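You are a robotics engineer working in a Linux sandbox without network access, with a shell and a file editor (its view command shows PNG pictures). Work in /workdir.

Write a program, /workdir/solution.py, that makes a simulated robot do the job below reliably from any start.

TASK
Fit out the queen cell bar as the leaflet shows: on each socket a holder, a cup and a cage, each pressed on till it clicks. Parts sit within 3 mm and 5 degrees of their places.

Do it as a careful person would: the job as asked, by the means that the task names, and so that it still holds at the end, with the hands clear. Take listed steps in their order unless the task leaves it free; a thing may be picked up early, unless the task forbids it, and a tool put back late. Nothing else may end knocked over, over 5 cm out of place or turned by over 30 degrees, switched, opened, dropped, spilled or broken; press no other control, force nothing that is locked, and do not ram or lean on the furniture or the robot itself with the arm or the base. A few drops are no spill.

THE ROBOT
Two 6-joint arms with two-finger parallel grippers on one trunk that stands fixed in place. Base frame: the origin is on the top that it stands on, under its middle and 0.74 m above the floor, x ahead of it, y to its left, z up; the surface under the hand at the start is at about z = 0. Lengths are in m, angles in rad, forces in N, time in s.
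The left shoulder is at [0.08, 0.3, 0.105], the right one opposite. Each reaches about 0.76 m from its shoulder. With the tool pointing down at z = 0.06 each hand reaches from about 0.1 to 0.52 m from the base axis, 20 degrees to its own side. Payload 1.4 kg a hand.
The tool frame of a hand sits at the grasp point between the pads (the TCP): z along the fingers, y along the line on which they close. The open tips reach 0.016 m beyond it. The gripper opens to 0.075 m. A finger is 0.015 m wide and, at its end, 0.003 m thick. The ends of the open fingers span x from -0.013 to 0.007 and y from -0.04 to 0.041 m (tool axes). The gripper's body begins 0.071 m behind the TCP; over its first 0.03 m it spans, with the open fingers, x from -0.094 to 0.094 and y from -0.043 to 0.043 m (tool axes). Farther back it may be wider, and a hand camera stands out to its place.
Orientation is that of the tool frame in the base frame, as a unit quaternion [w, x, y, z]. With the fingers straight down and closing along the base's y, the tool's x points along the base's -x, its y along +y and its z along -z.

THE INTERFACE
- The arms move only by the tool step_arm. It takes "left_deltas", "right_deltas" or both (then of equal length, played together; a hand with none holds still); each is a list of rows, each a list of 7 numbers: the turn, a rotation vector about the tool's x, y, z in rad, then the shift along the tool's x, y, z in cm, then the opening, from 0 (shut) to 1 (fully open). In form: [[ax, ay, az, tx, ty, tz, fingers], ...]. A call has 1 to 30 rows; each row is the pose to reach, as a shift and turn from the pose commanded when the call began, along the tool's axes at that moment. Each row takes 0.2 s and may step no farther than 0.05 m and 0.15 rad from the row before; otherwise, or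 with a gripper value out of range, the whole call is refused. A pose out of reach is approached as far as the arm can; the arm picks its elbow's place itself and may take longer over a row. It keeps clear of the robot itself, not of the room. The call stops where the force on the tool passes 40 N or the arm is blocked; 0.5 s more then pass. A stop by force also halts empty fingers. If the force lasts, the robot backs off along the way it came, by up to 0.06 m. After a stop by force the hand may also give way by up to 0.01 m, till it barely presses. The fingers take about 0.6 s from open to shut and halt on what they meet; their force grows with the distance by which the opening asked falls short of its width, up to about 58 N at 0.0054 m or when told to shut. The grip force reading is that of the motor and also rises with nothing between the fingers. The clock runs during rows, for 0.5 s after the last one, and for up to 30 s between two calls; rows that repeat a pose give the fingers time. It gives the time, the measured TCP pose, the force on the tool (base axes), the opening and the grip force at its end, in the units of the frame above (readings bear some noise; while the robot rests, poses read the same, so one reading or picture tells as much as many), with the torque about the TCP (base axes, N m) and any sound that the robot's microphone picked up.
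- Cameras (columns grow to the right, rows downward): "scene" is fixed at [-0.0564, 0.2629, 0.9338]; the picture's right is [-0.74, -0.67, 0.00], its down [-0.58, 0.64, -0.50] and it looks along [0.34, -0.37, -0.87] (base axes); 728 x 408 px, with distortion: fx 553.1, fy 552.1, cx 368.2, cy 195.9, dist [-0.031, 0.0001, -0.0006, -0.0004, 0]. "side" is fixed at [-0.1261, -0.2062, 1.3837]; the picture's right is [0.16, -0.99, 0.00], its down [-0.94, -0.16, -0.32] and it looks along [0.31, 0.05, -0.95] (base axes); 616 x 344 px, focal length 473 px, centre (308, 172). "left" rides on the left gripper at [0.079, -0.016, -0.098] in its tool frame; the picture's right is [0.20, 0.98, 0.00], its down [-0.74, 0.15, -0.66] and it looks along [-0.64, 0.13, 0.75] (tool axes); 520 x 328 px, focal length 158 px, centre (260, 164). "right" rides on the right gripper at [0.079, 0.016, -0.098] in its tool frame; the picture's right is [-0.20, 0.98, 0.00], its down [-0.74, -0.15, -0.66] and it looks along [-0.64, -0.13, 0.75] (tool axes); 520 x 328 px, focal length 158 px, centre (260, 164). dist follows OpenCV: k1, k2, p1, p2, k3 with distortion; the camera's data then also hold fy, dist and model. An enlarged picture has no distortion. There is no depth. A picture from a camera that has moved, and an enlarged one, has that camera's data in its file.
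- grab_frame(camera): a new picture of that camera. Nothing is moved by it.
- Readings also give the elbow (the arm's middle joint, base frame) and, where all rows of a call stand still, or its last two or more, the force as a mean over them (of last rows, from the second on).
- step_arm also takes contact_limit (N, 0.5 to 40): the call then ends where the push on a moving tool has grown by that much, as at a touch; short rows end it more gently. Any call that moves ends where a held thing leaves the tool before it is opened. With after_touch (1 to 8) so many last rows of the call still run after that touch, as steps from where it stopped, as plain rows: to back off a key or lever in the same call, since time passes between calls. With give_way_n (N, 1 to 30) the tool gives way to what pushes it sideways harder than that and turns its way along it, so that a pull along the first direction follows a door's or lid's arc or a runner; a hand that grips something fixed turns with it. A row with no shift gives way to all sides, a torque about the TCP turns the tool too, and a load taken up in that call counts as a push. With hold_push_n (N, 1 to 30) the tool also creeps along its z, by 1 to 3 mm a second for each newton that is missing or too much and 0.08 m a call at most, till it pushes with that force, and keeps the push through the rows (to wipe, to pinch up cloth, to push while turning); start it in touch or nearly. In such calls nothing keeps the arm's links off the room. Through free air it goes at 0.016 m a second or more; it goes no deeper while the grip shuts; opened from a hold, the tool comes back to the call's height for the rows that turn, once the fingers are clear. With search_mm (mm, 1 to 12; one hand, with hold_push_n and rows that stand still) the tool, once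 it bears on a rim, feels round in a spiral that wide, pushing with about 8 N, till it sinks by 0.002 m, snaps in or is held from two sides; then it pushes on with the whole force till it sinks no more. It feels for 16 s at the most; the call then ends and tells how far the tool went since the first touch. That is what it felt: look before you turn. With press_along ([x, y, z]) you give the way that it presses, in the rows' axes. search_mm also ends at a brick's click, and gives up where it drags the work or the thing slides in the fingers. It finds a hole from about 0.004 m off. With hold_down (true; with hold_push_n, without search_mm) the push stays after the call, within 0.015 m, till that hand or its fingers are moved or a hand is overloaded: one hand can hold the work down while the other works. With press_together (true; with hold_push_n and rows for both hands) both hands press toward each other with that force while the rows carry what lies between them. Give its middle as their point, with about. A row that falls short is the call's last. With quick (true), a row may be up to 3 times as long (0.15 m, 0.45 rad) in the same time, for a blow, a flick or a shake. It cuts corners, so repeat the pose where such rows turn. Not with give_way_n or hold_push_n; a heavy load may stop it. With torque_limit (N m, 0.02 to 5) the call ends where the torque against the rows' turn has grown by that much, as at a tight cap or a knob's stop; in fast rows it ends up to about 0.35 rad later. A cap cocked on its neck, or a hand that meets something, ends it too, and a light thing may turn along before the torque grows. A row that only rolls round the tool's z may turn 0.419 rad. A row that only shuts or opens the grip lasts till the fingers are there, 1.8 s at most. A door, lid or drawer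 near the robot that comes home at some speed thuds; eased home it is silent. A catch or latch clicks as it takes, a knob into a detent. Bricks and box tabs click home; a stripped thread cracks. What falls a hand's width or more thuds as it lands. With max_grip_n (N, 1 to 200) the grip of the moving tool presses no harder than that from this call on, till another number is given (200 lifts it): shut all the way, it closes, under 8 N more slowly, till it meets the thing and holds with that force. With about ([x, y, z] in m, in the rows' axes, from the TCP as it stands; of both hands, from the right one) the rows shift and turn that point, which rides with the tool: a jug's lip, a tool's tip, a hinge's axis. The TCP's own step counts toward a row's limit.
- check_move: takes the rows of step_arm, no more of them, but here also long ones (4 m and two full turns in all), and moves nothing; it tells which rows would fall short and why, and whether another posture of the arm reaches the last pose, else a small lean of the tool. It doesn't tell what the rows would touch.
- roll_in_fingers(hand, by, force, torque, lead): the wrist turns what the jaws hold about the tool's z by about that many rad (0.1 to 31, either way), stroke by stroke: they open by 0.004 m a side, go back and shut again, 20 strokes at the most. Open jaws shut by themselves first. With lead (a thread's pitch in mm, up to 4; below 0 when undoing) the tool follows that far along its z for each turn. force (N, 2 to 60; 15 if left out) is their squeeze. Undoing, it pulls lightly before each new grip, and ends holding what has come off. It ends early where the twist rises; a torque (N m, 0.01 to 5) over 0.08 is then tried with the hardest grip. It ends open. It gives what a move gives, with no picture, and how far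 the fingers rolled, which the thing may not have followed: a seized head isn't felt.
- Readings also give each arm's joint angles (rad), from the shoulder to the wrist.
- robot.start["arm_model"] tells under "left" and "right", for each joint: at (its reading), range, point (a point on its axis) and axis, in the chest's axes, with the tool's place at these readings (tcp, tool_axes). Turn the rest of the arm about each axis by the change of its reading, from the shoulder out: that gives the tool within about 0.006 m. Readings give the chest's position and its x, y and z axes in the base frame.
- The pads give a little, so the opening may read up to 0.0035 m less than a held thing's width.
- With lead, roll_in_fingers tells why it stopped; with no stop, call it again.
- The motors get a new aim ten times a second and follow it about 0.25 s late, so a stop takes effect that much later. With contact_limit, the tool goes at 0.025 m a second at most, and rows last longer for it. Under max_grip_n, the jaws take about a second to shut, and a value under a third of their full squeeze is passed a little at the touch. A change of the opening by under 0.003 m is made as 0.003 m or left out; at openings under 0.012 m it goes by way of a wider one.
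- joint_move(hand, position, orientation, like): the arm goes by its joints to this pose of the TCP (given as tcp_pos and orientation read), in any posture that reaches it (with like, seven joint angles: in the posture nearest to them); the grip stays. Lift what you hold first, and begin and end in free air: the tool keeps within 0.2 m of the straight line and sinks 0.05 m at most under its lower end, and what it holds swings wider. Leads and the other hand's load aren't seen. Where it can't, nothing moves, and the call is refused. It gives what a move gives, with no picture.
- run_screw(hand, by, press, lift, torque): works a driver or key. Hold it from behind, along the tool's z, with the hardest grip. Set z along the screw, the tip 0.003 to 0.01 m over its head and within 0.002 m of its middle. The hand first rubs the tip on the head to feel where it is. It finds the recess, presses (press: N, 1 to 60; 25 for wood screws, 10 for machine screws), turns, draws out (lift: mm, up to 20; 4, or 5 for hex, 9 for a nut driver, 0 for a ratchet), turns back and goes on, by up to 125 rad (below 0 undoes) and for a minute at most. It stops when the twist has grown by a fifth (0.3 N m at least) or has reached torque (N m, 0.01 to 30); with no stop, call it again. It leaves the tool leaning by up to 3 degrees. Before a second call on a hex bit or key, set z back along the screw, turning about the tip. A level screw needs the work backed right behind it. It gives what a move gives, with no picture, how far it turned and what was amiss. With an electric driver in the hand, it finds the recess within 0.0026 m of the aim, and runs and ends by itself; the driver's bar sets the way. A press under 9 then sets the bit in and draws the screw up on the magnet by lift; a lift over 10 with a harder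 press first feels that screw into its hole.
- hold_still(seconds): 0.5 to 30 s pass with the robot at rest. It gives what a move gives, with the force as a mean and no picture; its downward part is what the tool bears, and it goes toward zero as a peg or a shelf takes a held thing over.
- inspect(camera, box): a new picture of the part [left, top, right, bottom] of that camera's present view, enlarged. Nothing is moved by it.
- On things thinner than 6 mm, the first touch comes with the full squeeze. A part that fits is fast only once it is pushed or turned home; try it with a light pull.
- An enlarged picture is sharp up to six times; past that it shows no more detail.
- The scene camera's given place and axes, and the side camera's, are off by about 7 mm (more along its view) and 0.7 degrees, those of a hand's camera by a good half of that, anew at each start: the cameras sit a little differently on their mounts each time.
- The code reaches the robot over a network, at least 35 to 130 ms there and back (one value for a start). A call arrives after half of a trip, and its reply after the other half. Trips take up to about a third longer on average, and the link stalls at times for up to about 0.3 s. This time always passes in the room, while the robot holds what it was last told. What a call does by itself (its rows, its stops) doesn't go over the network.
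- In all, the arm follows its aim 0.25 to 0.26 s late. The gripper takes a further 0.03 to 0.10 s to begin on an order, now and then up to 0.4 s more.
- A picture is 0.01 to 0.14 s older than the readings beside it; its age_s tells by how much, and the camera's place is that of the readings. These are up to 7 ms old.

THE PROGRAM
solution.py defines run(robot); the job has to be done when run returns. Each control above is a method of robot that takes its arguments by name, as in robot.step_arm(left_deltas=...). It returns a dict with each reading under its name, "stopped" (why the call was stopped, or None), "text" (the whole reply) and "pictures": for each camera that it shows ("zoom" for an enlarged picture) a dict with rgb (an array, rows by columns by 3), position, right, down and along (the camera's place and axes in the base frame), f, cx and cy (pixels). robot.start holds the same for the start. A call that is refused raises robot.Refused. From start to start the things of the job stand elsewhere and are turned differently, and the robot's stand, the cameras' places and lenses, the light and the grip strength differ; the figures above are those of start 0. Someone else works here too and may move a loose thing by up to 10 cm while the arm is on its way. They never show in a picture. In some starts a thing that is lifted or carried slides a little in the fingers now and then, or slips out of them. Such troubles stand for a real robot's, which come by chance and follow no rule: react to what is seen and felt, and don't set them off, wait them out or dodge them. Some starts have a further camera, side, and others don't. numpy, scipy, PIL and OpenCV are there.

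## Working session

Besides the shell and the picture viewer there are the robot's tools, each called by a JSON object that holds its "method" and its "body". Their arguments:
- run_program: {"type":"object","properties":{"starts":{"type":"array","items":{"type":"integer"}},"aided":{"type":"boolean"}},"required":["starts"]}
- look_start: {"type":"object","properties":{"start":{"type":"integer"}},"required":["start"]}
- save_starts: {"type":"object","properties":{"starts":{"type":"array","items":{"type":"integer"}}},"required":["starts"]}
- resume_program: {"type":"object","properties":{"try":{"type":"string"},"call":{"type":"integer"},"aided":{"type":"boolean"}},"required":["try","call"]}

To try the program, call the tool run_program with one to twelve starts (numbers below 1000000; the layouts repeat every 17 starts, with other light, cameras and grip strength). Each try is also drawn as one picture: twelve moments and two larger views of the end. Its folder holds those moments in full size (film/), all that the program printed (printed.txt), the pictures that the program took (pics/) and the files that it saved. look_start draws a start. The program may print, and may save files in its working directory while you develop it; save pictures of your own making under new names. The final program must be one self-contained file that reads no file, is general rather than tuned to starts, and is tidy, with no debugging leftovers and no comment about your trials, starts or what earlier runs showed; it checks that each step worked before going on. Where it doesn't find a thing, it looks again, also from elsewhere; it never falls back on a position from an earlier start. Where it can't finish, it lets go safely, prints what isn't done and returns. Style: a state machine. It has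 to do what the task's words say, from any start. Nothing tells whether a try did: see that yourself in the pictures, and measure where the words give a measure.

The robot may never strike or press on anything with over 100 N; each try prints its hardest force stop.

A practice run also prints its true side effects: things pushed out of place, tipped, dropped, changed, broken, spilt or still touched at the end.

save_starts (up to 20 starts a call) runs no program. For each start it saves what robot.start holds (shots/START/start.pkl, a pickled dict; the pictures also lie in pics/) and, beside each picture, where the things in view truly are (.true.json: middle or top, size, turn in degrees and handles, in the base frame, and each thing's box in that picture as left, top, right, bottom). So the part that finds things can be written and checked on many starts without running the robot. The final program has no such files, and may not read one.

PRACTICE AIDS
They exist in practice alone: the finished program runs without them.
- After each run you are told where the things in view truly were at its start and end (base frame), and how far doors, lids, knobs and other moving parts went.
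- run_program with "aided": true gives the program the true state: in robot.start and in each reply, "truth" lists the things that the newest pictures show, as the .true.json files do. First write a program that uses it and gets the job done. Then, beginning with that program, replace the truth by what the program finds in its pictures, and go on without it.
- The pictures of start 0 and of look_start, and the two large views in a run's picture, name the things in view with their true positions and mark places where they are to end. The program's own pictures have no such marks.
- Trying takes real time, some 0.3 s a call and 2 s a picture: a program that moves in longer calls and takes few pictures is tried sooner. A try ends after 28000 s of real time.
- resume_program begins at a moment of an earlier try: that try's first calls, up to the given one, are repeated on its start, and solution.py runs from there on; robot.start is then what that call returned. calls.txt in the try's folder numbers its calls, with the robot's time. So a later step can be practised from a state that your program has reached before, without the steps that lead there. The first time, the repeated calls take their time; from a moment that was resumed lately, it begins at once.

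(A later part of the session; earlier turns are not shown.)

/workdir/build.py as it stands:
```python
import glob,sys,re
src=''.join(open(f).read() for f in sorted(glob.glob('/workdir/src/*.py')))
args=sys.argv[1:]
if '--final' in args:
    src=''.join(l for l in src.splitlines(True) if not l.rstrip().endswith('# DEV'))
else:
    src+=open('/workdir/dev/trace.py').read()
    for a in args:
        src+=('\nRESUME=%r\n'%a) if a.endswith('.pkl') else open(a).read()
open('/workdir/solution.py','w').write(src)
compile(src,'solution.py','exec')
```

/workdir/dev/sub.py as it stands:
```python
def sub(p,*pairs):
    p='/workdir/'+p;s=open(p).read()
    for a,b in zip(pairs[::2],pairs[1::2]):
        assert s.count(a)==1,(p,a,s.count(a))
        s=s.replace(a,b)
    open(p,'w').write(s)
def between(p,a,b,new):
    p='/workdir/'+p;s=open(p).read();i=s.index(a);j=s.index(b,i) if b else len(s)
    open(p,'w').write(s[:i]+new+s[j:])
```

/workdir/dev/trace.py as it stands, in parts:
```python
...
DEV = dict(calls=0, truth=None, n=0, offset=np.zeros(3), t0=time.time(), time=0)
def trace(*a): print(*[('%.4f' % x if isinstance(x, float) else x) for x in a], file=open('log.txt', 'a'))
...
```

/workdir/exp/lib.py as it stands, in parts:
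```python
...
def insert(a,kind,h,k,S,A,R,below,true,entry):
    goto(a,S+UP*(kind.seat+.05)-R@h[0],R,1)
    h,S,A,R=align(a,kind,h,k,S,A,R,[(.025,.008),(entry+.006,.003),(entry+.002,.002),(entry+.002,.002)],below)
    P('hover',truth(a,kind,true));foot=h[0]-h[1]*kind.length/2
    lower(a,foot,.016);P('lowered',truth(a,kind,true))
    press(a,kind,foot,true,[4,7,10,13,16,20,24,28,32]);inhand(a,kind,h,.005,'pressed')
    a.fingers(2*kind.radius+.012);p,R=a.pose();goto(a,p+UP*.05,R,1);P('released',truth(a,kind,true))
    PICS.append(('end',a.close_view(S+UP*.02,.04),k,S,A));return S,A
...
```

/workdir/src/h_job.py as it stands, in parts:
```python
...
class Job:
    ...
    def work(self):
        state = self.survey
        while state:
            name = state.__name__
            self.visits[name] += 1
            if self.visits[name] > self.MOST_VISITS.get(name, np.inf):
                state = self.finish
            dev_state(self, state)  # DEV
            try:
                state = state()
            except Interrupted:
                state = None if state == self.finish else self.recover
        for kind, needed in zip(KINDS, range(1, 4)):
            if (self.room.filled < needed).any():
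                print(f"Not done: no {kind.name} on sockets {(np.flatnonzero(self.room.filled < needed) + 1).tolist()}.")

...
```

{"method": "run_program", "body": {"starts": [12,7], "aided": true}}

```text
start 12: the program ran to its end; ended at 691 s after 766 calls; force stops 0; side effects: none; picture: runs/032_start12/film.png
truly, at the start (base frame, m): cup holder middle [0.281, 0.155, 0.008], turned -157.0 degrees; queen cell cup middle [0.266, -0.191, 0.006], turned 154.0 degrees; cell cage middle [0.221, -0.511, 0.012], turned 3.0 degrees; cup holder middle [0.373, 0.199, 0.008], turned 129.0 degrees; queen cell cup middle [0.092, 0.003, 0.006], turned 136.0 degrees; cell cage middle [0.325, 0.056, 0.012], turned -46.0 degrees; cup holder middle [0.315, -0.17, 0.008], turned -167.0 degrees; queen cell cup middle [0.284, -0.007, 0.006], turned 15.0 degrees; cell cage middle [0.388, -0.458, 0.012], turned 97.0 degrees; cup holder middle [0.306, 0.22, 0.008], turned -148.0 degrees; cell cage middle [0.402, -0.257, 0.012], turned -9.0 degrees; cup holder middle [0.147, -0.43, 0.008], turned 50.0 degrees; queen cell cup middle [0.37, -0.18, 0.006], turned 91.0 degrees; cell cage middle [0.334, -0.197, 0.012], turned -101.0 degrees; leaflet middle [0.551, -0.238, 0.133], turned -90.0 degrees; enamel mug middle [0.61, 0.32, 0.04], turned -60.0 degrees
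truly, at the end (base frame, m): cup holder middle [0.281, 0.155, 0.008], turned -157.0 degrees; queen cell cup middle [0.165, 0.056, 0.006], turned -178.0 degrees; cell cage middle [0.229, -0.447, 0.012], turned 2.0 degrees; cup holder middle [0.373, 0.199, 0.008], turned 129.0 degrees; queen cell cup middle [0.092, 0.003, 0.006], turned 136.0 degrees; cell cage middle [0.283, -0.117, 0.011], turned 134.0 degrees; cup holder middle [0.315, -0.168, 0.008], turned -166.0 degrees; queen cell cup middle [0.256, -0.065, 0.006], turned 135.0 degrees; cell cage middle [0.254, 0.049, 0.012], turned -119.0 degrees; cup holder middle [0.306, 0.22, 0.008], turned -148.0 degrees; queen cell cup middle [0.303, -0.056, 0.006], turned 57.0 degrees; cell cage middle [0.402, -0.257, 0.012], turned -9.0 degrees; cup holder middle [0.147, -0.43, 0.008], turned 50.0 degrees; queen cell cup middle [0.37, -0.18, 0.006], turned 91.0 degrees; cell cage middle [0.308, -0.005, 0.012], turned 135.0 degrees; cell bar middle [0.185, -0.18, 0.024], turned -90.0 degrees
Not done: no cup on sockets [1, 2, 3, 4, 5].
Not done: no cage on sockets [1, 2, 3, 4, 5].
END [1 1 1 1 1] {'survey': 1, 'choose': 13, 'approach': 11, 'grasp': 9, 'carry': 8, 'set_down': 8, 'finish': 1}

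start 7: the program ran to its end; ended at 555 s after 620 calls; force stops 0; side effects: none; picture: runs/032_start7/film.png
truly, at the start (base frame, m): cup holder middle [0.405, 0.297, 0.008], turned 111.0 degrees; queen cell cup middle [0.431, 0.208, 0.006], turned 27.0 degrees; cell cage middle [0.14, 0.043, 0.012], turned 57.0 degrees; cup holder middle [0.459, 0.375, 0.008], turned -51.0 degrees; queen cell cup middle [0.339, 0.537, 0.006], turned 94.0 degrees; cell cage middle [0.357, 0.17, 0.012], turned -173.0 degrees; cup holder middle [0.46, 0.458, 0.008], turned -165.0 degrees; queen cell cup middle [0.289, 0.167, 0.006], turned -176.0 degrees; cell cage middle [0.284, -0.001, 0.011], turned 166.0 degrees; cup holder middle [0.45, 0.54, 0.008], turned 21.0 degrees; queen cell cup middle [0.263, 0.552, 0.006], turned -127.0 degrees; cell cage middle [0.136, -0.147, 0.012], turned -125.0 degrees; cup holder middle [0.336, 0.259, 0.008], turned -122.0 degrees; queen cell cup middle [0.303, 0.104, 0.006], turned 57.0 degrees; cell cage middle [0.398, -0.222, 0.012], turned 108.0 degrees; cell bar middle [0.235, 0.17, 0.024], turned -90.0 degrees
truly, at the end (base frame, m): cup holder middle [0.405, 0.297, 0.008], turned 111.0 degrees; queen cell cup middle [0.273, 0.241, 0.006], turned 1.0 degrees; cell cage middle [0.137, 0.036, 0.011], turned -122.0 degrees; cup holder middle [0.459, 0.375, 0.008], turned -51.0 degrees; queen cell cup middle [0.339, 0.537, 0.006], turned 94.0 degrees; cell cage middle [0.277, 0.299, 0.011], turned -179.0 degrees; cup holder middle [0.46, 0.458, 0.008], turned -165.0 degrees; queen cell cup middle [0.289, 0.167, 0.006], turned -176.0 degrees; cell cage middle [0.135, 0.168, 0.012], turned 165.0 degrees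; cup holder middle [0.45, 0.54, 0.008], turned 21.0 degrees; queen cell cup middle [0.168, -0.028, 0.006], turned -148.0 degrees; cell cage middle [0.136, -0.147, 0.012], turned -125.0 degrees; cup holder middle [0.336, 0.259, 0.008], turned -122.0 degrees; queen cell cup middle [0.303, 0.104, 0.006], turned 57.0 degrees; cell cage middle [0.398, -0.222, 0.012], turned 108.0 degrees; cell bar middle [0.235, 0.17, 0.024], turned -90.0 degrees
Not done: no cup on sockets [1, 2, 3, 4, 5].
Not done: no cage on sockets [1, 2, 3, 4, 5].
END [1 1 1 1 1] {'survey': 1, 'choose': 10, 'approach': 9, 'grasp': 7, 'carry': 6, 'set_down': 6, 'finish': 1}
```

```bash
cd /workdir; for s in 12 7; do echo == $s; grep "EXP\|PLAN\|grip \|UNSEEN\|seen #\|LOST\|no route" runs/032_start$s/log.txt | cut -c1-170; done
```

```text
== 12
  PLAN cage [ 218.12 -512.19   11.22] [ 0.06 -1.   -0.01] r p[ 219. -512.   21.] b183 t-0 l0 g75 c0.0 sNone
  UNSEEN #1 [ 218.12 -512.19   11.22] moved [0. 0. 0.] turned 0 ev 0.87 was 0.87 face [1.37 6.48] TRUE-est [ 6.83 64.47  0.78] tilt 90
  PLAN cage [320.95  55.39  10.96] [-0.71 -0.71 -0.02] r p[321.  56.  21.] b315 t-0 l0 g75 c0.0 sNone
  seen #2 [320.98  57.4   11.52] moved [0.03 2.01 0.56] turned 178 ev 0.09 was 0.54 face [6.22 1.14] TRUE-est [-0.03 -2.13  0.48] tilt 90
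  grip True 0.0654 want [ 0.5  -0.    9.55] seen [ 1.12  0.47 10.2 ]
EXP plant cage 0.4485 [ 138.67 -150.14    0.  ]
  PLAN cage [ 1.13  0.   10.22] [-0.  1.  0.] r p[ 279. -117.   22.] b135 t-0 l0 g75 c7.3 sNone
  PLAN cage [ 383.77 -457.71   10.21] [ 0.99  0.12 -0.04] r p[ 384. -458.   20.] b97 t-0 l0 g75 c0.1 sNone
  seen #7 [ 386.94 -455.6     7.75] moved [ 3.17  2.1  -2.46] turned 178 ev 0.30 was 0.45 face [5.67 1.66] TRUE-est [-2.99 -3.12  4.25] tilt 90
  grip True 0.0660 want [0.5  0.   9.55] seen [0.54 0.34 9.58]
EXP plant cage 0.8370 [ 223.19 -270.41    0.  ]
EXP shift [ 1.76 -0.56  0.  ]
  PLAN cage [ 225.55 -270.09   11.45] [-0.  1.  0.] r p[ 226. -270.   21.] b180 t-0 l0 g75 c3.4 sNone
  seen #13 [ 229.27 -271.26   11.64] moved [ 3.72 -1.17  0.19] turned 179 ev 0.23 was 0.15 face [3.88 2.07] TRUE-est [-0.32 -0.47  0.36] tilt 90
  PLAN cage [ 229.27 -271.26   11.82] [ 0.   -1.   -0.01] r p[ 230. -271.   21.] b180 t-0 l0 g75 c3.0 sNone
  seen #14 [ 229.25 -271.61   11.26] moved [-0.02 -0.35 -0.56] turned 0 ev 0.24 was 0.08 face [4.07 2.31] TRUE-est [-0.3  -0.12  0.74] tilt 90
  grip True 0.0657 want [ 0.5  -0.    9.55] seen [ 0.75 -0.11  9.1 ]
  PLAN cage [ 0.8  -0.    9.03] [-0. -1.  0.] r p[250.  53.  20.] b240 t-0 l0 g75 c7.4 sNone
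EXP rescue end cage near 0 n 3
  PLAN cup [280.24  -7.64   5.64] [-0.97 -0.25  0.01] r p[280.  -7.  17.] b285 t-0 l0 g27 c0.0 sNone
  seen #19 [279.7   -6.28   6.47] moved [-0.54  1.36  0.83] turned 180 ev 0.00 was 0.06 face [1.32 3.51] TRUE-est [ 0.25 -1.45 -0.47] tilt 90
  grip True 0.0141 want [ 0.5 -0.  11.3] seen [ 1.09  0.86 10.5 ]
EXP plant cup 5.9247 [218.28 -70.4    0.  ]
EXP shift [-0.38  1.12  0.  ]
  PLAN cup [218.13 -70.16   5.9 ] [ 0.  1. -0.] r p[227. -70.  18.] b180 t-28 l0 g26 c13.6 sNone
  seen #25 [216.36 -71.42   4.94] moved [-1.77 -1.26 -0.96] turned 1 ev 0.01 was 0.06 face [1.57 8.12] TRUE-est [ 1.59 -1.31  1.06] tilt 90
  grip False 0.0261 want [ 1.93  0.   14.3 ] seen [-3.99  1.03 21.  ]
  PLAN cup [218.13 -70.16   5.9 ] [ 0.  1. -0.] r p[224. -70.  18.] b180 t-15 l0 g26 c13.9 sNone
  seen #27 [216.24 -71.33   4.75] moved [-1.88 -1.17 -1.15] turned 1 ev 0.00 was 0.07 face [1.55 6.49] TRUE-est [ 1.7  -1.39  1.25] tilt 90
  grip True 0.0138 want [ 2.95  0.   13.25] seen [ 3.61  0.08 13.66]
  PLAN cup [ 3.43 -0.   13.61] [-0.  1. -0.] r p[252. -62.  20.] b135 t-0 l0 g26 c7.5 sNone
EXP rescue end cup near 0 n 3
  PLAN cage [ 330.48 -198.19    9.33] [ 0.99 -0.17 -0.04] r p[ 331. -198.   19.] b260 t-0 l0 g75 c0.4 sNone
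  seen #32 [ 331.34 -197.43    8.86] moved [ 0.86  0.76 -0.47] turned 1 ev 0.07 was 0.38 face [2.67 1.5 ] TRUE-est [-1.39 -0.29  3.14] tilt 90
  grip True 0.0660 want [0.5  0.   9.55] seen [0.53 1.19 7.54]
EXP plant cage 1.1905 [ 223.12 -290.41    0.  ]
  PLAN cage [0.67 0.   7.47] [ 0. -1.  0.] r p[306.  -4.  19.] b315 t-0 l0 g75 c7.5 sNone
  PLAN cup [ 262.25 -192.43    5.6 ] [ 0.9  -0.44 -0.  ] r p[ 262. -192.   17.] b244 t-0 l0 g26 c0.0 sNone
  seen #37 [ 263.6  -192.17    6.37] moved [1.35 0.26 0.77] turned 180 ev 0.00 was 0.06 face [0.87 1.74] TRUE-est [-1.65  0.44 -0.37] tilt 90
  grip True 0.0141 want [ 0.5 -0.  11.3] seen [-0.06  0.86 11.34]
EXP plant cup 7.9739 [144.48 -70.16   0.  ]
EXP shift [-1.96  2.24  0.  ]
  PLAN cup [138.67 -68.88   5.9 ] [-0. -1. -0.] l p[134. -69.  18.] b180 t15 l0 g26 c5.3 sNone
  seen #43 [140.34 -73.19   6.95] moved [ 1.67 -4.31  1.05] turned 178 ev 0.00 was 0.06 face [1.47 4.78] TRUE-est [ 1.61  1.46 -0.95] tilt 90
  grip True 0.0141 want [-1.46  0.   13.38] seen [-2.24 -0.24 12.69]
  PLAN cup [-2.34 -0.   12.8 ] [ 0. -1.  0.] l p[168.  52.  19.] b0 t-0 l0 g26 c7.7 sNone
EXP rescue end cup near 0 n 2
== 7
  PLAN cage [357.89 166.6   10.75] [-0.13  0.99  0.04] l p[358. 167.  20.] b188 t-0 l0 g75 c0.0 sNone
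  seen #1 [357.37 166.01  13.36] moved [-0.52 -0.59  2.6 ] turned 166 ev 0.07 was 0.56 face [4.44 0.85] TRUE-est [ 0.52  0.59 -1.36] tilt 90
  grip True 0.0659 want [ 0.5  -0.    9.55] seen [ 0.81 -0.59  9.26]
EXP plant cage 1.2617 [279.74 297.45   0.  ]
EXP shift [ 2.27 -0.13 -0.  ]
  PLAN cage [282.59 296.65  11.45] [ 0.  1. -0.] l p[283. 297.  21.] b180 t-0 l0 g75 c3.3 sNone
  UNSEEN #7 [282.59 296.65  11.45] moved [0. 0. 0.] turned 0 ev 0.42 was 0.42 face [4.44 0.85] TRUE-est [-4.7  -1.05 -0.45] tilt 90
EXP rescue end cage near 0 n 2
  PLAN cup [267.16 550.51   5.9 ] [ 0.62  0.78 -0.  ] l p[267. 551.  17.] b322 t-0 l0 g26 c0.0 sNone
  seen #8 [272.75 548.91   8.23] moved [ 5.59 -1.6   2.33] turned 2 ev 0.00 was 0.01 face [0.1  1.94] TRUE-est [-8.86 -0.31 -2.23] tilt 90
  grip True 0.0141 want [ 0.5 -0.  11.3] seen [-0.18 -0.53 10.85]
EXP plant cup 7.6865 [199.45  57.76   0.  ]
EXP shift [-1.83 -2.27  0.  ]
  PLAN cup [194.31  55.12   5.9 ] [ 0. -1.  0.] l p[187.  55.  18.] b180 t30 l0 g26 c3.9 sNone
  seen #14 [192.33  54.54   6.28] moved [-1.99 -0.59  0.38] turned 2 ev 0.06 was 0.01 face [2.18 4.99] TRUE-est [ 1.56  2.07 -0.28] tilt 90
  grip True 0.0141 want [ 0.11 -0.   14.47] seen [-0.84 -1.38 13.69]
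  PLAN cup [-0.95 -0.   13.72] [ 0. -1. -0.] l p[167. -32.  20.] b30 t-0 l0 g26 c7.6 sNone
EXP rescue end cup near 0 n 2
  PLAN cage [140.64  40.25  12.9 ] [ 0.82 -0.56 -0.09] l p[140.  40.  22.] b56 t-0 l0 g75 c0.0 sNone
  seen #19 [139.62  38.12  13.83] moved [-1.02 -2.13  0.93] turned 3 ev 0.13 was 0.46 face [3.25 1.66] TRUE-est [ 1.27  1.48 -1.83] tilt 90
  grip False 0.0673 want [0.5  0.   9.55] seen [0.16 0.88 9.1 ]
  PLAN cage [284.83  -3.9   10.58] [0.24 0.97 0.02] l p[285.  -4.  20.] b166 t-0 l0 g75 c0.6 sNone
  seen #23 [280.7   -5.98  11.6 ] moved [-4.13 -2.08  1.02] turned 180 ev 0.04 was 0.41 face [5.01 0.92] TRUE-est [ 4.19  1.58 -0.6 ] tilt 90
  grip True 0.0651 want [ 0.5  -0.    9.55] seen [ 1.11  0.45 10.6 ]
EXP plant cage 1.1480 [278.72  37.45   0.  ]
EXP shift [-1.43 -1.82  0.  ]
  PLAN cage [277.07  35.91  11.45] [0.01 1.   0.  ] l p[278.  36.  21.] b180 t-0 l0 g75 c11.3 sNone
  seen #29 [277.36  36.67  11.41] moved [ 0.29  0.76 -0.04] turned 179 ev 0.01 was 0.37 face [4.93 0.99] TRUE-est [ 1.53  0.93 -0.41] tilt 90
  grip True 0.0651 want [ 0.5  -0.    9.55] seen [ 0.04 -1.45  9.76]
  PLAN cage [-0.07 -0.    9.75] [0. 1. 0.] l p[138. 164.  21.] b165 t-0 l0 g75 c7.3 sNone
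EXP rescue end cage near 0 n 2
  PLAN cup [431.06 204.11   5.11] [0.87 0.48 0.01] l p[431. 204.  16.] b119 t-0 l0 g27 c0.0 sNone
  seen #34 [433.63 202.7    4.84] moved [ 2.58 -1.41 -0.27] turned 177 ev 0.02 was 0.08 face [1.72 3.07] TRUE-est [-1.74  1.91  1.16] tilt 90
  grip True 0.0141 want [ 0.5 -0.  11.3] seen [ 1.27 -0.47 10.49]
EXP plant cup 6.1786 [273.95 237.47   0.  ]
EXP shift [ 1.19 -0.66  0.  ]
  PLAN cup [274.59 236.65   5.9 ] [0. 1. 0.] l p[283. 237.  18.] b180 t-28 l0 g26 c7.8 sNone
  UNSEEN #40 [274.59 236.65   5.9 ] moved [0. 0. 0.] turned 0 ev 0.06 was 0.06 face [1.72 3.07] TRUE-est [-0.69  0.95  0.1 ] tilt 90
EXP rescue end cup near 0 n 2
```

```bash
cd /workdir/dev; cat pics.py | head -40; cat t59.py; python3 pics.py 32_7 7 40 29 14 -r
```

```text
from common import *
def load_pic(run,n):
    d=pickle.load(open(f'{run}/dbg/{n:04d}.pkl','rb'));px=cv2.imread(f'{run}/dbg/{n:04d}.png')[:,:,::-1].copy()
    if run not in CH:
        f=sorted(glob.glob(run+'/ck/*.pkl'))[0];st=pickle.load(open(f,'rb'))[1];CH[run]={}
        for a in st['arms']:
            c=object.__new__(Chain);c.__dict__.update(a['chain']);CH[run][a['side']]=c
    v=d['view'];view=View(dict(rgb=px,f=v['f'],cx=v['centre'][0]+.5,cy=v['centre'][1]+.5),v['white'],CH[run][v['side']],v['q'],v['lag'],v['gap'])
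    d['shape']=Bar(d['shape']) if isinstance(d['shape'],int) else KN.get(d['shape'],STUD)
    d['blockers']=[Part(KN.get(b[0],STUD),*b[1:4]) for b in d['blockers']]
    return view,d
CH={}
def R_(r):
    a,b=r.split('_');return '/workdir/runs/%03d_start%s'%(int(a),b)
if __name__=='__main__':
    ims=[];run=None;raw='-r' in sys.argv;cols=3
    for a in sys.argv[1:]:
        if a=='-r': continue
        if a[0]=='c': cols=int(a[1:]);continue
        if '_' in a: run=R_(a);continue
        v,d=load_pic(run,int(a))
        im=bgr(v) if raw else draw(v,[(d['shape'],d['centre'],d['axes'],d['blockers'])])
        cv2.putText(im,'%s %s'%(a,d['tag']),(5,15),0,.5,(0,255,255),1);ims.append(im)
    mont(ims,'/workdir/v/a.png',cols,1)
from pics import *
run=R_(sys.argv[1]);ims=[]
for n in sys.argv[2:]:
    v,d=load_pic(run,int(n));kind=d['shape'];place=d['extra'][1];reach=.016
    ground=place*[1,1,0]+UP*max(0,place[2]-kind.length/2)
    angles=np.arange(0,(2 if kind is HOLDER else 1)*np.pi,np.pi/12)
    for tilt,fav in kind.attitudes:
        axes=np.sin(tilt)*heading(angles if abs(np.cos(tilt))<.9 else np.zeros(1))+np.cos(tilt)*UP
        poses=[(ground+UP*kind.lowest(a),frame_of(a)) for a in axes]
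        m,f=match_at_rest(v,kind,poses,reach,())
        print(n,np.degrees(tilt),'merit %.2f'%m,f and ('sup %.2f share %.2f'%(f.support,colour_share(v,kind,f.centre,f.axis)),f.centre*1e3,f.axis))
        if f: ims.append(draw(v,[(kind,f.centre,f.axes)]))
    e=edge_image(v,kind,poses[0][1],v.f/v.project(place)[1]);ims.append(cv2.cvtColor(np.clip(e+80,0,255).astype(np.uint8),cv2.COLOR_GRAY2BGR))
mont(ims,'/workdir/v/a.png',3,1)
```

View /workdir/v/a.png

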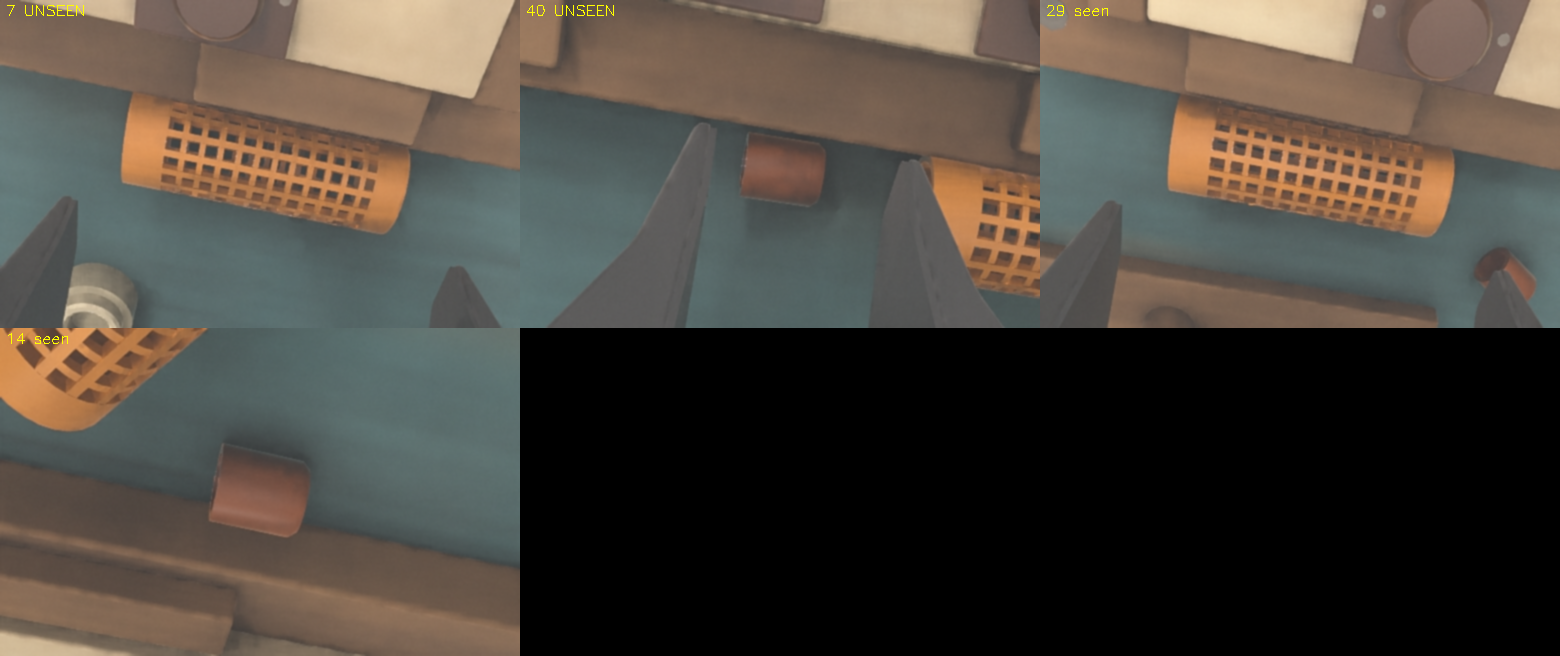

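```bash
cd /workdir/dev; python3 t59.py 32_7 40 7
```

```text
40 0.0 merit 0.30 ('sup 0.10 share 0.42', array([271.04, 235.99,   6.81]), array([0., 0., 1.]))
40 180.0 merit 1.05 ('sup 0.33 share 1.00', array([276.47, 235.41,   7.24]), array([-0.  ,  0.06, -1.  ]))
40 90.0 merit 1.26 ('sup 0.54 share 0.83', array([277.57, 237.86,   4.86]), array([-0.,  1.,  0.]))
7 0.0 merit 0.00 None
7 90.0 merit 1.01 ('sup 0.51 share 0.32', array([278.83, 296.6 ,  14.94]), array([ 0.13,  0.97, -0.18]))
```

View /workdir/v/a.png

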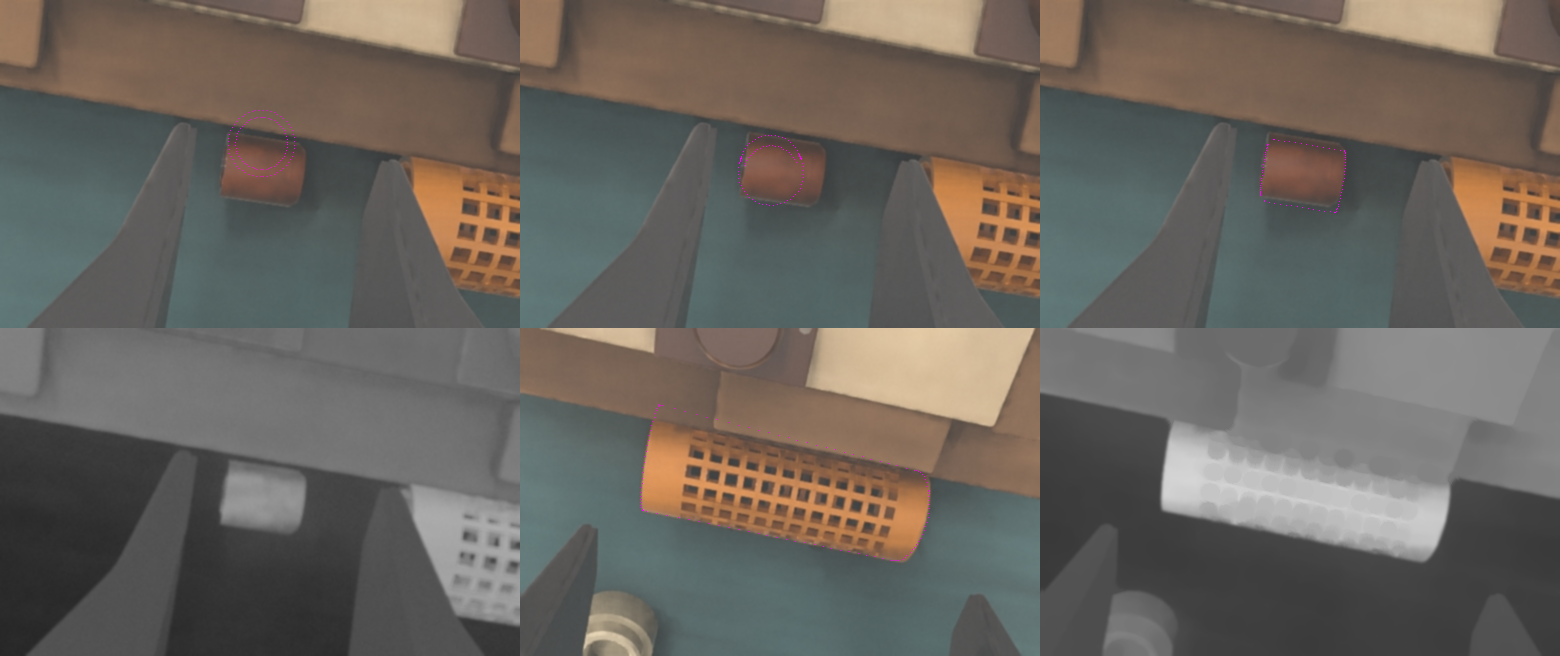

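```bash
cd /workdir; cat > /tmp/ed.py <<'EOF'
import sys; sys.path.insert(0,'dev')
from sub import *
sub('src/h_job.py',"""            except Interrupted:
""","""            except (Interrupted, ValueError, cv2.error):      # a move was cut short, or a fit broke down
                trace("  EXC", traceback.format_exc()[-700:])  # DEV
""")
EOF
python3 /tmp/ed.py; python3 build.py
```

```text
(no output)
```

{"method": "run_program", "body": {"starts": [11,13,14,15,16,29,19,22], "aided": true}}

```text
start 11: the program ran to its end; ended at 2595 s after 3077 calls; force stops 1, the hardest at 40 N; side effects: none; picture: runs/033_start11/film.png
truly, at the start (base frame, m): cup holder middle [0.16, 0.002, 0.008], turned 174.0 degrees; cell cage middle [0.418, -0.067, 0.012], turned -91.0 degrees; cup holder middle [0.269, 0.045, 0.008], turned -140.0 degrees; queen cell cup middle [0.445, 0.12, 0.006], turned -86.0 degrees; cell cage middle [0.462, -0.26, 0.012], turned 79.0 degrees; cup holder middle [0.212, 0.031, 0.008], turned -166.0 degrees; queen cell cup middle [0.309, -0.202, 0.006], turned -156.0 degrees; cell cage middle [0.38, -0.131, 0.012], turned 30.0 degrees; cup holder middle [0.354, -0.263, 0.008], turned -87.0 degrees; queen cell cup middle [0.45, -0.219, 0.006], turned -141.0 degrees; cell cage middle [0.109, -0.42, 0.012], turned -45.0 degrees; cup holder middle [0.531, -0.01, 0.008], turned -90.0 degrees; queen cell cup middle [0.43, -0.316, 0.006], turned 171.0 degrees; cell cage middle [0.437, -0.429, 0.012], turned 62.0 degrees; cell bar middle [0.235, -0.23, 0.024], turned -90.0 degrees; leaflet middle [0.615, -0.325, 0.133], turned -91.0 degrees
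truly, at the end (base frame, m): cup holder middle [0.235, -0.118, 0.035], turned -6.0 degrees; cell cage middle [0.235, -0.118, 0.071], turned 101.0 degrees; cup holder middle [0.235, -0.23, 0.035], turned -96.0 degrees; queen cell cup middle [0.235, -0.118, 0.045], turned -96.0 degrees; cell cage middle [0.235, -0.174, 0.071], turned -99.0 degrees; cup holder middle [0.235, -0.174, 0.035], turned 14.0 degrees; cell cage middle [0.235, -0.23, 0.071], turned -92.0 degrees; cup holder middle [0.235, -0.285, 0.035], turned 4.0 degrees; cell cage middle [0.235, -0.286, 0.071], turned 55.0 degrees; cup holder middle [0.235, -0.341, 0.035], turned 29.0 degrees; queen cell cup middle [0.235, -0.342, 0.045], turned -77.0 degrees; cell cage middle [0.235, -0.342, 0.071], turned -16.0 degrees; cell bar middle [0.235, -0.23, 0.024], turned -90.0 degrees; leaflet middle [0.615, -0.325, 0.133], turned -91.0 degrees; enamel mug middle [0.66, 0.27, 0.04], turned -60.0 degrees
END [3 3 3 3 3] {'survey': 1, 'choose': 85, 'approach': 45, 'grasp': 37, 'carry': 40, 'align': 18, 'press': 17, 'release': 15, 'set_down': 21, 'withdraw': 3, 'recover': 1, 'finish': 1}

start 13: the program ran to its end; ended at 3749 s after 4224 calls; force stops 0; side effects: none; picture: runs/033_start13/film.png
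truly, at the start (base frame, m): cup holder middle [0.362, -0.119, 0.008], turned 75.0 degrees; queen cell cup middle [0.31, 0.027, 0.006], turned -131.0 degrees; cell cage middle [0.263, -0.53, 0.012], turned -48.0 degrees; cup holder middle [0.35, 0.039, 0.008], turned -81.0 degrees; queen cell cup middle [0.48, 0.168, 0.006], turned 140.0 degrees; cell cage middle [0.398, -0.214, 0.012], turned 40.0 degrees; cup holder middle [0.375, -0.027, 0.008], turned 85.0 degrees; queen cell cup middle [0.158, 0.189, 0.006], turned 116.0 degrees; cell cage middle [0.306, -0.18, 0.012], turned 154.0 degrees; cup holder middle [0.272, 0.084, 0.008], turned -164.0 degrees; queen cell cup middle [0.434, -0.039, 0.006], turned -13.0 degrees; cell cage middle [0.413, -0.425, 0.012], turned 71.0 degrees; cup holder middle [0.34, 0.184, 0.008], turned 55.0 degrees; queen cell cup middle [0.455, -0.22, 0.006], turned -132.0 degrees; cell cage middle [0.306, -0.356, 0.011], turned -10.0 degrees; leaflet middle [0.589, -0.239, 0.133], turned -87.0 degrees
truly, at the end (base frame, m): cup holder middle [0.235, -0.068, 0.035], turned 149.0 degrees; queen cell cup middle [0.235, -0.068, 0.045], turned -136.0 degrees; cell cage middle [0.235, -0.068, 0.071], turned -62.0 degrees; cup holder middle [0.235, -0.236, 0.035], turned -19.0 degrees; queen cell cup middle [0.235, -0.124, 0.045], turned -105.0 degrees; cell cage middle [0.235, -0.124, 0.071], turned 48.0 degrees; cup holder middle [0.235, -0.292, 0.035], turned 145.0 degrees; queen cell cup middle [0.235, -0.236, 0.045], turned 77.0 degrees; cell cage middle [0.235, -0.18, 0.071], turned -124.0 degrees; cup holder middle [0.235, -0.124, 0.035], turned -119.0 degrees; queen cell cup middle [0.235, -0.292, 0.045], turned -79.0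 degrees; cell cage middle [0.235, -0.236, 0.071], turned -54.0 degrees; cup holder middle [0.235, -0.18, 0.035], turned -169.0 degrees; queen cell cup middle [0.235, -0.18, 0.045], turned 81.0 degrees; cell cage middle [0.235, -0.292, 0.071], turned -134.0 degrees; cell bar middle [0.235, -0.18, 0.024], turned -90.0 degrees
END [3 3 3 3 3] {'survey': 1, 'choose': 80, 'approach': 51, 'grasp': 38, 'carry': 56, 'align': 31, 'press': 27, 'release': 15, 'set_down': 23, 'recover': 1, 'withdraw': 16, 'finish': 1}

start 14: the program ran to its end; ended at 2780 s after 3353 calls; force stops 0; side effects: none; picture: runs/033_start14/film.png
truly, at the start (base frame, m): cup holder middle [0.345, 0.191, 0.008], turned -62.0 degrees; queen cell cup middle [0.281, -0.003, 0.006], turned -86.0 degrees; cell cage middle [0.179, -0.26, 0.012], turned 79.0 degrees; cup holder middle [0.292, 0.037, 0.008], turned 136.0 degrees; queen cell cup middle [0.336, 0.42, 0.006], turned -36.0 degrees; cell cage middle [0.22, -0.338, 0.012], turned -86.0 degrees; cup holder middle [0.268, 0.227, 0.008], turned -116.0 degrees; queen cell cup middle [0.348, -0.08, 0.006], turned 96.0 degrees; cell cage middle [0.388, -0.176, 0.012], turned -118.0 degrees; cup holder middle [0.126, -0.192, 0.008], turned 153.0 degrees; queen cell cup middle [0.397, 0.295, 0.006], turned -167.0 degrees; cell cage middle [0.346, -0.026, 0.012], turned 71.0 degrees; cup holder middle [0.352, 0.077, 0.008], turned 174.0 degrees; queen cell cup middle [0.243, -0.053, 0.006], turned -7.0 degrees; cell cage middle [0.292, -0.16, 0.019], turned 79.0 degrees; leaflet middle [0.535, 0.099, 0.133], turned -86.0 degrees
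truly, at the end (base frame, m): cup holder middle [0.185, -0.092, 0.035], turned 82.0 degrees; queen cell cup middle [0.185, 0.132, 0.045], turned -14.0 degrees; cell cage middle [0.185, 0.132, 0.071], turned -16.0 degrees; cup holder middle [0.185, 0.076, 0.035], turned -14.0 degrees; queen cell cup middle [0.185, 0.02, 0.045], turned -12.0 degrees; cell cage middle [0.185, 0.076, 0.071], turned 164.0 degrees; cup holder middle [0.185, -0.036, 0.035], turned 18.0 degrees; queen cell cup middle [0.185, 0.076, 0.045], turned 177.0 degrees; cell cage middle [0.185, 0.02, 0.071], turned -163.0 degrees; cup holder middle [0.185, 0.132, 0.035], turned -42.0 degrees; queen cell cup middle [0.185, -0.092, 0.045], turned -97.0 degrees; cell cage middle [0.185, -0.036, 0.071], turned 150.0 degrees; cup holder middle [0.185, 0.02, 0.035], turned 54.0 degrees; queen cell cup middle [0.185, -0.036, 0.045], turned 2.0 degrees; cell cage middle [0.185, -0.092, 0.071], turned 12.0 degrees; leaflet middle [0.535, 0.099, 0.133], turned -86.0 degrees
END [3 3 3 3 3] {'survey': 1, 'choose': 44, 'approach': 35, 'grasp': 31, 'carry': 37, 'align': 21, 'press': 19, 'release': 15, 'withdraw': 6, 'set_down': 16, 'finish': 1}

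start 15: the program ran to its end; ended at 3190 s after 4284 calls; force stops 0; side effects: none; picture: runs/033_start15/film.png
truly, at the start (base frame, m): cup holder middle [0.253, 0.142, 0.008], turned 106.0 degrees; queen cell cup middle [0.392, -0.012, 0.006], turned 106.0 degrees; cell cage middle [0.42, -0.295, 0.011], turned 126.0 degrees; cup holder middle [0.283, 0.226, 0.008], turned 161.0 degrees; queen cell cup middle [0.184, 0.201, 0.006], turned -24.0 degrees; cell cage middle [0.272, -0.15, 0.012], turned -101.0 degrees; cup holder middle [0.278, -0.045, 0.008], turned 130.0 degrees; queen cell cup middle [0.247, -0.116, 0.006], turned 123.0 degrees; cell cage middle [0.34, -0.521, 0.012], turned 156.0 degrees; cup holder middle [0.407, -0.092, 0.008], turned -163.0 degrees; queen cell cup middle [0.32, 0.13, 0.006], turned 62.0 degrees; cell cage middle [0.339, -0.027, 0.012], turned -8.0 degrees; cup holder middle [0.146, -0.406, 0.008], turned -129.0 degrees; queen cell cup middle [0.203, -0.355, 0.006], turned -71.0 degrees; cell cage middle [0.312, -0.132, 0.011], turned 73.0 degrees; leaflet middle [0.556, -0.17, 0.133], turned -92.0 degrees
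truly, at the end (base frame, m): cup holder middle [0.185, -0.13, 0.035], turned -88.0 degrees; queen cell cup middle [0.185, -0.074, 0.045], turned 174.0 degrees; cell cage middle [0.185, -0.018, 0.071], turned 78.0 degrees; cup holder middle [0.185, -0.018, 0.035], turned -77.0 degrees; queen cell cup middle [0.185, -0.186, 0.045], turned 37.0 degrees; cell cage middle [0.185, -0.074, 0.071], turned 105.0 degrees; cup holder middle [0.185, -0.074, 0.035], turned -65.0 degrees; queen cell cup middle [0.185, -0.242, 0.045], turned -106.0 degrees; cell cage middle [0.185, -0.13, 0.071], turned 91.0 degrees; cup holder middle [0.185, -0.186, 0.035], turned 39.0 degrees; queen cell cup middle [0.185, -0.018, 0.045], turned 4.0 degrees; cell cage middle [0.185, -0.186, 0.071], turned 175.0 degrees; cup holder middle [0.185, -0.242, 0.035], turned -75.0 degrees; queen cell cup middle [0.185, -0.13, 0.045], turned 84.0 degrees; cell cage middle [0.185, -0.242, 0.071], turned -164.0 degrees; cell bar middle [0.185, -0.13, 0.024], turned -90.0 degrees
END [3 3 3 3 3] {'survey': 1, 'choose': 48, 'approach': 42, 'search': 2, 'grasp': 34, 'carry': 43, 'align': 22, 'press': 21, 'release': 15, 'withdraw': 7, 'set_down': 18, 'finish': 1}

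start 16: the program ran to its end; ended at 2876 s after 3415 calls; force stops 0; side effects: none; picture: runs/033_start16/film.png
truly, at the start (base frame, m): cup holder middle [0.269, 0.067, 0.008], turned -109.0 degrees; queen cell cup middle [0.493, 0.015, 0.006], turned -20.0 degrees; cell cage middle [0.138, -0.473, 0.012], turned -142.0 degrees; cup holder middle [0.38, -0.111, 0.008], turned -16.0 degrees; queen cell cup middle [0.328, -0.164, 0.006], turned 62.0 degrees; cell cage middle [0.348, -0.291, 0.016], turned 150.0 degrees; cup holder middle [0.192, 0.027, 0.008], turned 29.0 degrees; queen cell cup middle [0.438, -0.087, 0.006], turned -163.0 degrees; cell cage middle [0.395, -0.464, 0.012], turned 10.0 degrees; cup holder middle [0.314, -0.063, 0.008], turned -169.0 degrees; queen cell cup middle [0.399, -0.363, 0.006], turned 159.0 degrees; cell cage middle [0.188, -0.603, 0.012], turned -158.0 degrees; cup holder middle [0.412, -0.155, 0.008], turned 102.0 degrees; queen cell cup middle [0.239, 0.02, 0.006], turned -180.0 degrees; cell cage middle [0.33, -0.243, 0.011], turned -95.0 degrees; leaflet middle [0.581, -0.348, 0.133], turned -101.0 degrees
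truly, at the end (base frame, m): cup holder middle [0.235, -0.342, 0.035], turned -65.0 degrees; queen cell cup middle [0.235, -0.342, 0.045], turned 140.0 degrees; cell cage middle [0.235, -0.118, 0.071], turned 63.0 degrees; cup holder middle [0.235, -0.23, 0.035], turned 59.0 degrees; cell cage middle [0.235, -0.174, 0.071], turned 17.0 degrees; cup holder middle [0.235, -0.286, 0.035], turned -145.0 degrees; cell cage middle [0.235, -0.23, 0.071], turned -65.0 degrees; cup holder middle [0.235, -0.174, 0.035], turned -109.0 degrees; cell cage middle [0.235, -0.286, 0.071], turned -37.0 degrees; cup holder middle [0.235, -0.118, 0.035], turned 176.0 degrees; queen cell cup middle [0.235, -0.118, 0.045], turned 46.0 degrees; cell cage middle [0.235, -0.342, 0.071], turned 79.0 degrees; cell bar middle [0.235, -0.23, 0.024], turned -90.0 degrees; leaflet middle [0.581, -0.348, 0.133], turned -101.0 degrees; enamel mug middle [0.66, 0.27, 0.04], turned -60.0 degrees
END [3 3 3 3 3] {'survey': 1, 'choose': 50, 'approach': 44, 'grasp': 35, 'carry': 43, 'align': 22, 'press': 22, 'release': 15, 'set_down': 19, 'search': 3, 'withdraw': 7, 'finish': 1}

start 29: the program ran to its end; ended at 1770 s after 2177 calls; force stops 0; side effects: none; picture: runs/033_start29/film.png
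truly, at the start (base frame, m): cup holder middle [0.281, 0.155, 0.008], turned -157.0 degrees; queen cell cup middle [0.266, -0.191, 0.006], turned 154.0 degrees; cell cage middle [0.221, -0.511, 0.012], turned 3.0 degrees; cup holder middle [0.373, 0.199, 0.008], turned 129.0 degrees; queen cell cup middle [0.092, 0.003, 0.006], turned 136.0 degrees; cell cage middle [0.325, 0.056, 0.012], turned -46.0 degrees; cup holder middle [0.315, -0.17, 0.008], turned -167.0 degrees; queen cell cup middle [0.284, -0.007, 0.006], turned 15.0 degrees; cell cage middle [0.388, -0.458, 0.012], turned 97.0 degrees; cup holder middle [0.306, 0.22, 0.008], turned -148.0 degrees; cell cage middle [0.402, -0.257, 0.012], turned -9.0 degrees; cup holder middle [0.147, -0.43, 0.008], turned 50.0 degrees; queen cell cup middle [0.37, -0.18, 0.006], turned 91.0 degrees; cell cage middle [0.334, -0.197, 0.012], turned -101.0 degrees; leaflet middle [0.551, -0.238, 0.133], turned -90.0 degrees; enamel mug middle [0.61, 0.32, 0.04], turned -60.0 degrees
truly, at the end (base frame, m): cup holder middle [0.185, -0.124, 0.035], turned 7.0 degrees; queen cell cup middle [0.268, -0.189, 0.006], turned -141.0 degrees; cell cage middle [0.221, -0.511, 0.012], turned 3.0 degrees; cup holder middle [0.185, -0.292, 0.035], turned -45.0 degrees; cell cage middle [0.325, 0.056, 0.012], turned -46.0 degrees; cup holder middle [0.185, -0.236, 0.035], turned 73.0 degrees; cell cage middle [0.388, -0.458, 0.012], turned 97.0 degrees; cup holder middle [0.185, -0.068, 0.035], turned -12.0 degrees; queen cell cup middle [0.185, -0.236, 0.045], turned -166.0 degrees; cell cage middle [0.402, -0.257, 0.012], turned -9.0 degrees; cup holder middle [0.185, -0.18, 0.035], turned -160.0 degrees; cell cage middle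 [0.333, -0.207, 0.012], turned -102.0 degrees; cell bar middle [0.185, -0.18, 0.024], turned -90.0 degrees; leaflet middle [0.551, -0.238, 0.133], turned -90.0 degrees; enamel mug middle [0.61, 0.32, 0.04], turned -60.0 degrees
Not done: no cup on sockets [5].
Not done: no cage on sockets [1, 2, 3, 4, 5].
END [2 2 2 2 1] {'survey': 1, 'choose': 201, 'approach': 27, 'grasp': 21, 'carry': 21, 'align': 11, 'set_down': 10, 'press': 9, 'release': 9, 'search': 2, 'withdraw': 1, 'recover': 1}

start 19: the program ran to its end; ended at 2348 s after 2790 calls; force stops 0; side effects: none; picture: runs/033_start19/film.png
truly, at the start (base frame, m): cup holder middle [0.377, 0.2, 0.008], turned 110.0 degrees; queen cell cup middle [0.112, -0.085, 0.006], turned -32.0 degrees; cell cage middle [0.289, -0.38, 0.011], turned 155.0 degrees; cup holder middle [0.404, 0.019, 0.008], turned 100.0 degrees; queen cell cup middle [0.435, -0.043, 0.006], turned -114.0 degrees; cell cage middle [0.464, -0.467, 0.012], turned 25.0 degrees; cup holder middle [0.444, -0.224, 0.008], turned 54.0 degrees; cell cage middle [0.256, -0.549, 0.012], turned -42.0 degrees; cup holder middle [0.307, -0.184, 0.008], turned -129.0 degrees; queen cell cup middle [0.42, -0.307, 0.006], turned -122.0 degrees; cell cage middle [0.159, -0.456, 0.012], turned 58.0 degrees; cup holder middle [0.38, -0.144, 0.008], turned 44.0 degrees; queen cell cup middle [0.298, -0.266, 0.006], turned 65.0 degrees; cell cage middle [0.338, -0.618, 0.012], turned 144.0 degrees; cell bar middle [0.235, -0.23, 0.024], turned -90.0 degrees; leaflet middle [0.593, -0.168, 0.133], turned -86.0 degrees
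truly, at the end (base frame, m): cup holder middle [0.235, -0.342, 0.035], turned -130.0 degrees; cell cage middle [0.235, -0.118, 0.071], turned 39.0 degrees; cup holder middle [0.235, -0.23, 0.035], turned -50.0 degrees; cell cage middle [0.235, -0.174, 0.071], turned -7.0 degrees; cup holder middle [0.235, -0.174, 0.035], turned 144.0 degrees; cell cage middle [0.235, -0.23, 0.071], turned -2.0 degrees; cup holder middle [0.235, -0.118, 0.035], turned -38.0 degrees; queen cell cup middle [0.235, -0.118, 0.045], turned -11.0 degrees; cell cage middle [0.235, -0.286, 0.071], turned -14.0 degrees; cup holder middle [0.235, -0.286, 0.035], turned 120.0 degrees; queen cell cup middle [0.235, -0.23, 0.045], turned -120.0 degrees; cell cage middle [0.235, -0.342, 0.071], turned -150.0 degrees; cell bar middle [0.235, -0.23, 0.024], turned -90.0 degrees; leaflet middle [0.593, -0.168, 0.133], turned -86.0 degrees; enamel mug middle [0.66, 0.27, 0.04], turned -60.0 degrees
END [3 3 3 3 3] {'survey': 1, 'choose': 56, 'approach': 38, 'grasp': 33, 'carry': 37, 'align': 19, 'press': 19, 'release': 15, 'set_down': 18, 'withdraw': 4, 'finish': 1}

start 22: the program ran to its end; ended at 2673 s after 3520 calls; force stops 0; side effects: none; picture: runs/033_start22/film.png
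truly, at the start (base frame, m): cup holder middle [0.277, 0.206, 0.008], turned 18.0 degrees; queen cell cup middle [0.424, -0.06, 0.006], turned 83.0 degrees; cell cage middle [0.331, -0.16, 0.012], turned -42.0 degrees; cup holder middle [0.297, -0.096, 0.008], turned 112.0 degrees; queen cell cup middle [0.36, -0.046, 0.006], turned -140.0 degrees; cell cage middle [0.426, -0.121, 0.012], turned 22.0 degrees; cup holder middle [0.43, -0.189, 0.008], turned -114.0 degrees; queen cell cup middle [0.382, 0.061, 0.006], turned 39.0 degrees; cell cage middle [0.281, -0.496, 0.012], turned 43.0 degrees; cup holder middle [0.188, -0.214, 0.008], turned -172.0 degrees; queen cell cup middle [0.354, 0.132, 0.006], turned -8.0 degrees; cell cage middle [0.178, -0.396, 0.012], turned 47.0 degrees; cup holder middle [0.407, -0.257, 0.008], turned -99.0 degrees; queen cell cup middle [0.366, -0.102, 0.006], turned 174.0 degrees; cell cage middle [0.287, -0.375, 0.012], turned -177.0 degrees; leaflet middle [0.599, -0.174, 0.133], turned -97.0 degrees
truly, at the end (base frame, m): cup holder middle [0.235, -0.242, 0.035], turned 138.0 degrees; cell cage middle [0.235, -0.018, 0.071], turned -26.0 degrees; cup holder middle [0.235, -0.074, 0.035], turned 143.0 degrees; queen cell cup middle [0.235, -0.242, 0.045], turned 135.0 degrees; cell cage middle [0.235, -0.074, 0.071], turned 177.0 degrees; cup holder middle [0.235, -0.13, 0.035], turned -24.0 degrees; queen cell cup middle [0.235, -0.074, 0.045], turned -64.0 degrees; cell cage middle [0.235, -0.13, 0.071], turned -20.0 degrees; cup holder middle [0.235, -0.186, 0.035], turned 23.0 degrees; queen cell cup middle [0.235, -0.018, 0.045], turned -57.0 degrees; cell cage middle [0.235, -0.186, 0.071], turned -35.0 degrees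; cup holder middle [0.235, -0.018, 0.035], turned 7.0 degrees; cell cage middle [0.235, -0.242, 0.071], turned -173.0 degrees; cell bar middle [0.235, -0.13, 0.024], turned -90.0 degrees; leaflet middle [0.599, -0.174, 0.133], turned -97.0 degrees; enamel mug middle [0.66, 0.37, 0.04], turned -60.0 degrees
END [3 3 3 3 3] {'survey': 1, 'choose': 59, 'approach': 42, 'grasp': 35, 'carry': 38, 'align': 19, 'press': 18, 'release': 15, 'set_down': 19, 'search': 2, 'withdraw': 4, 'finish': 1}
```

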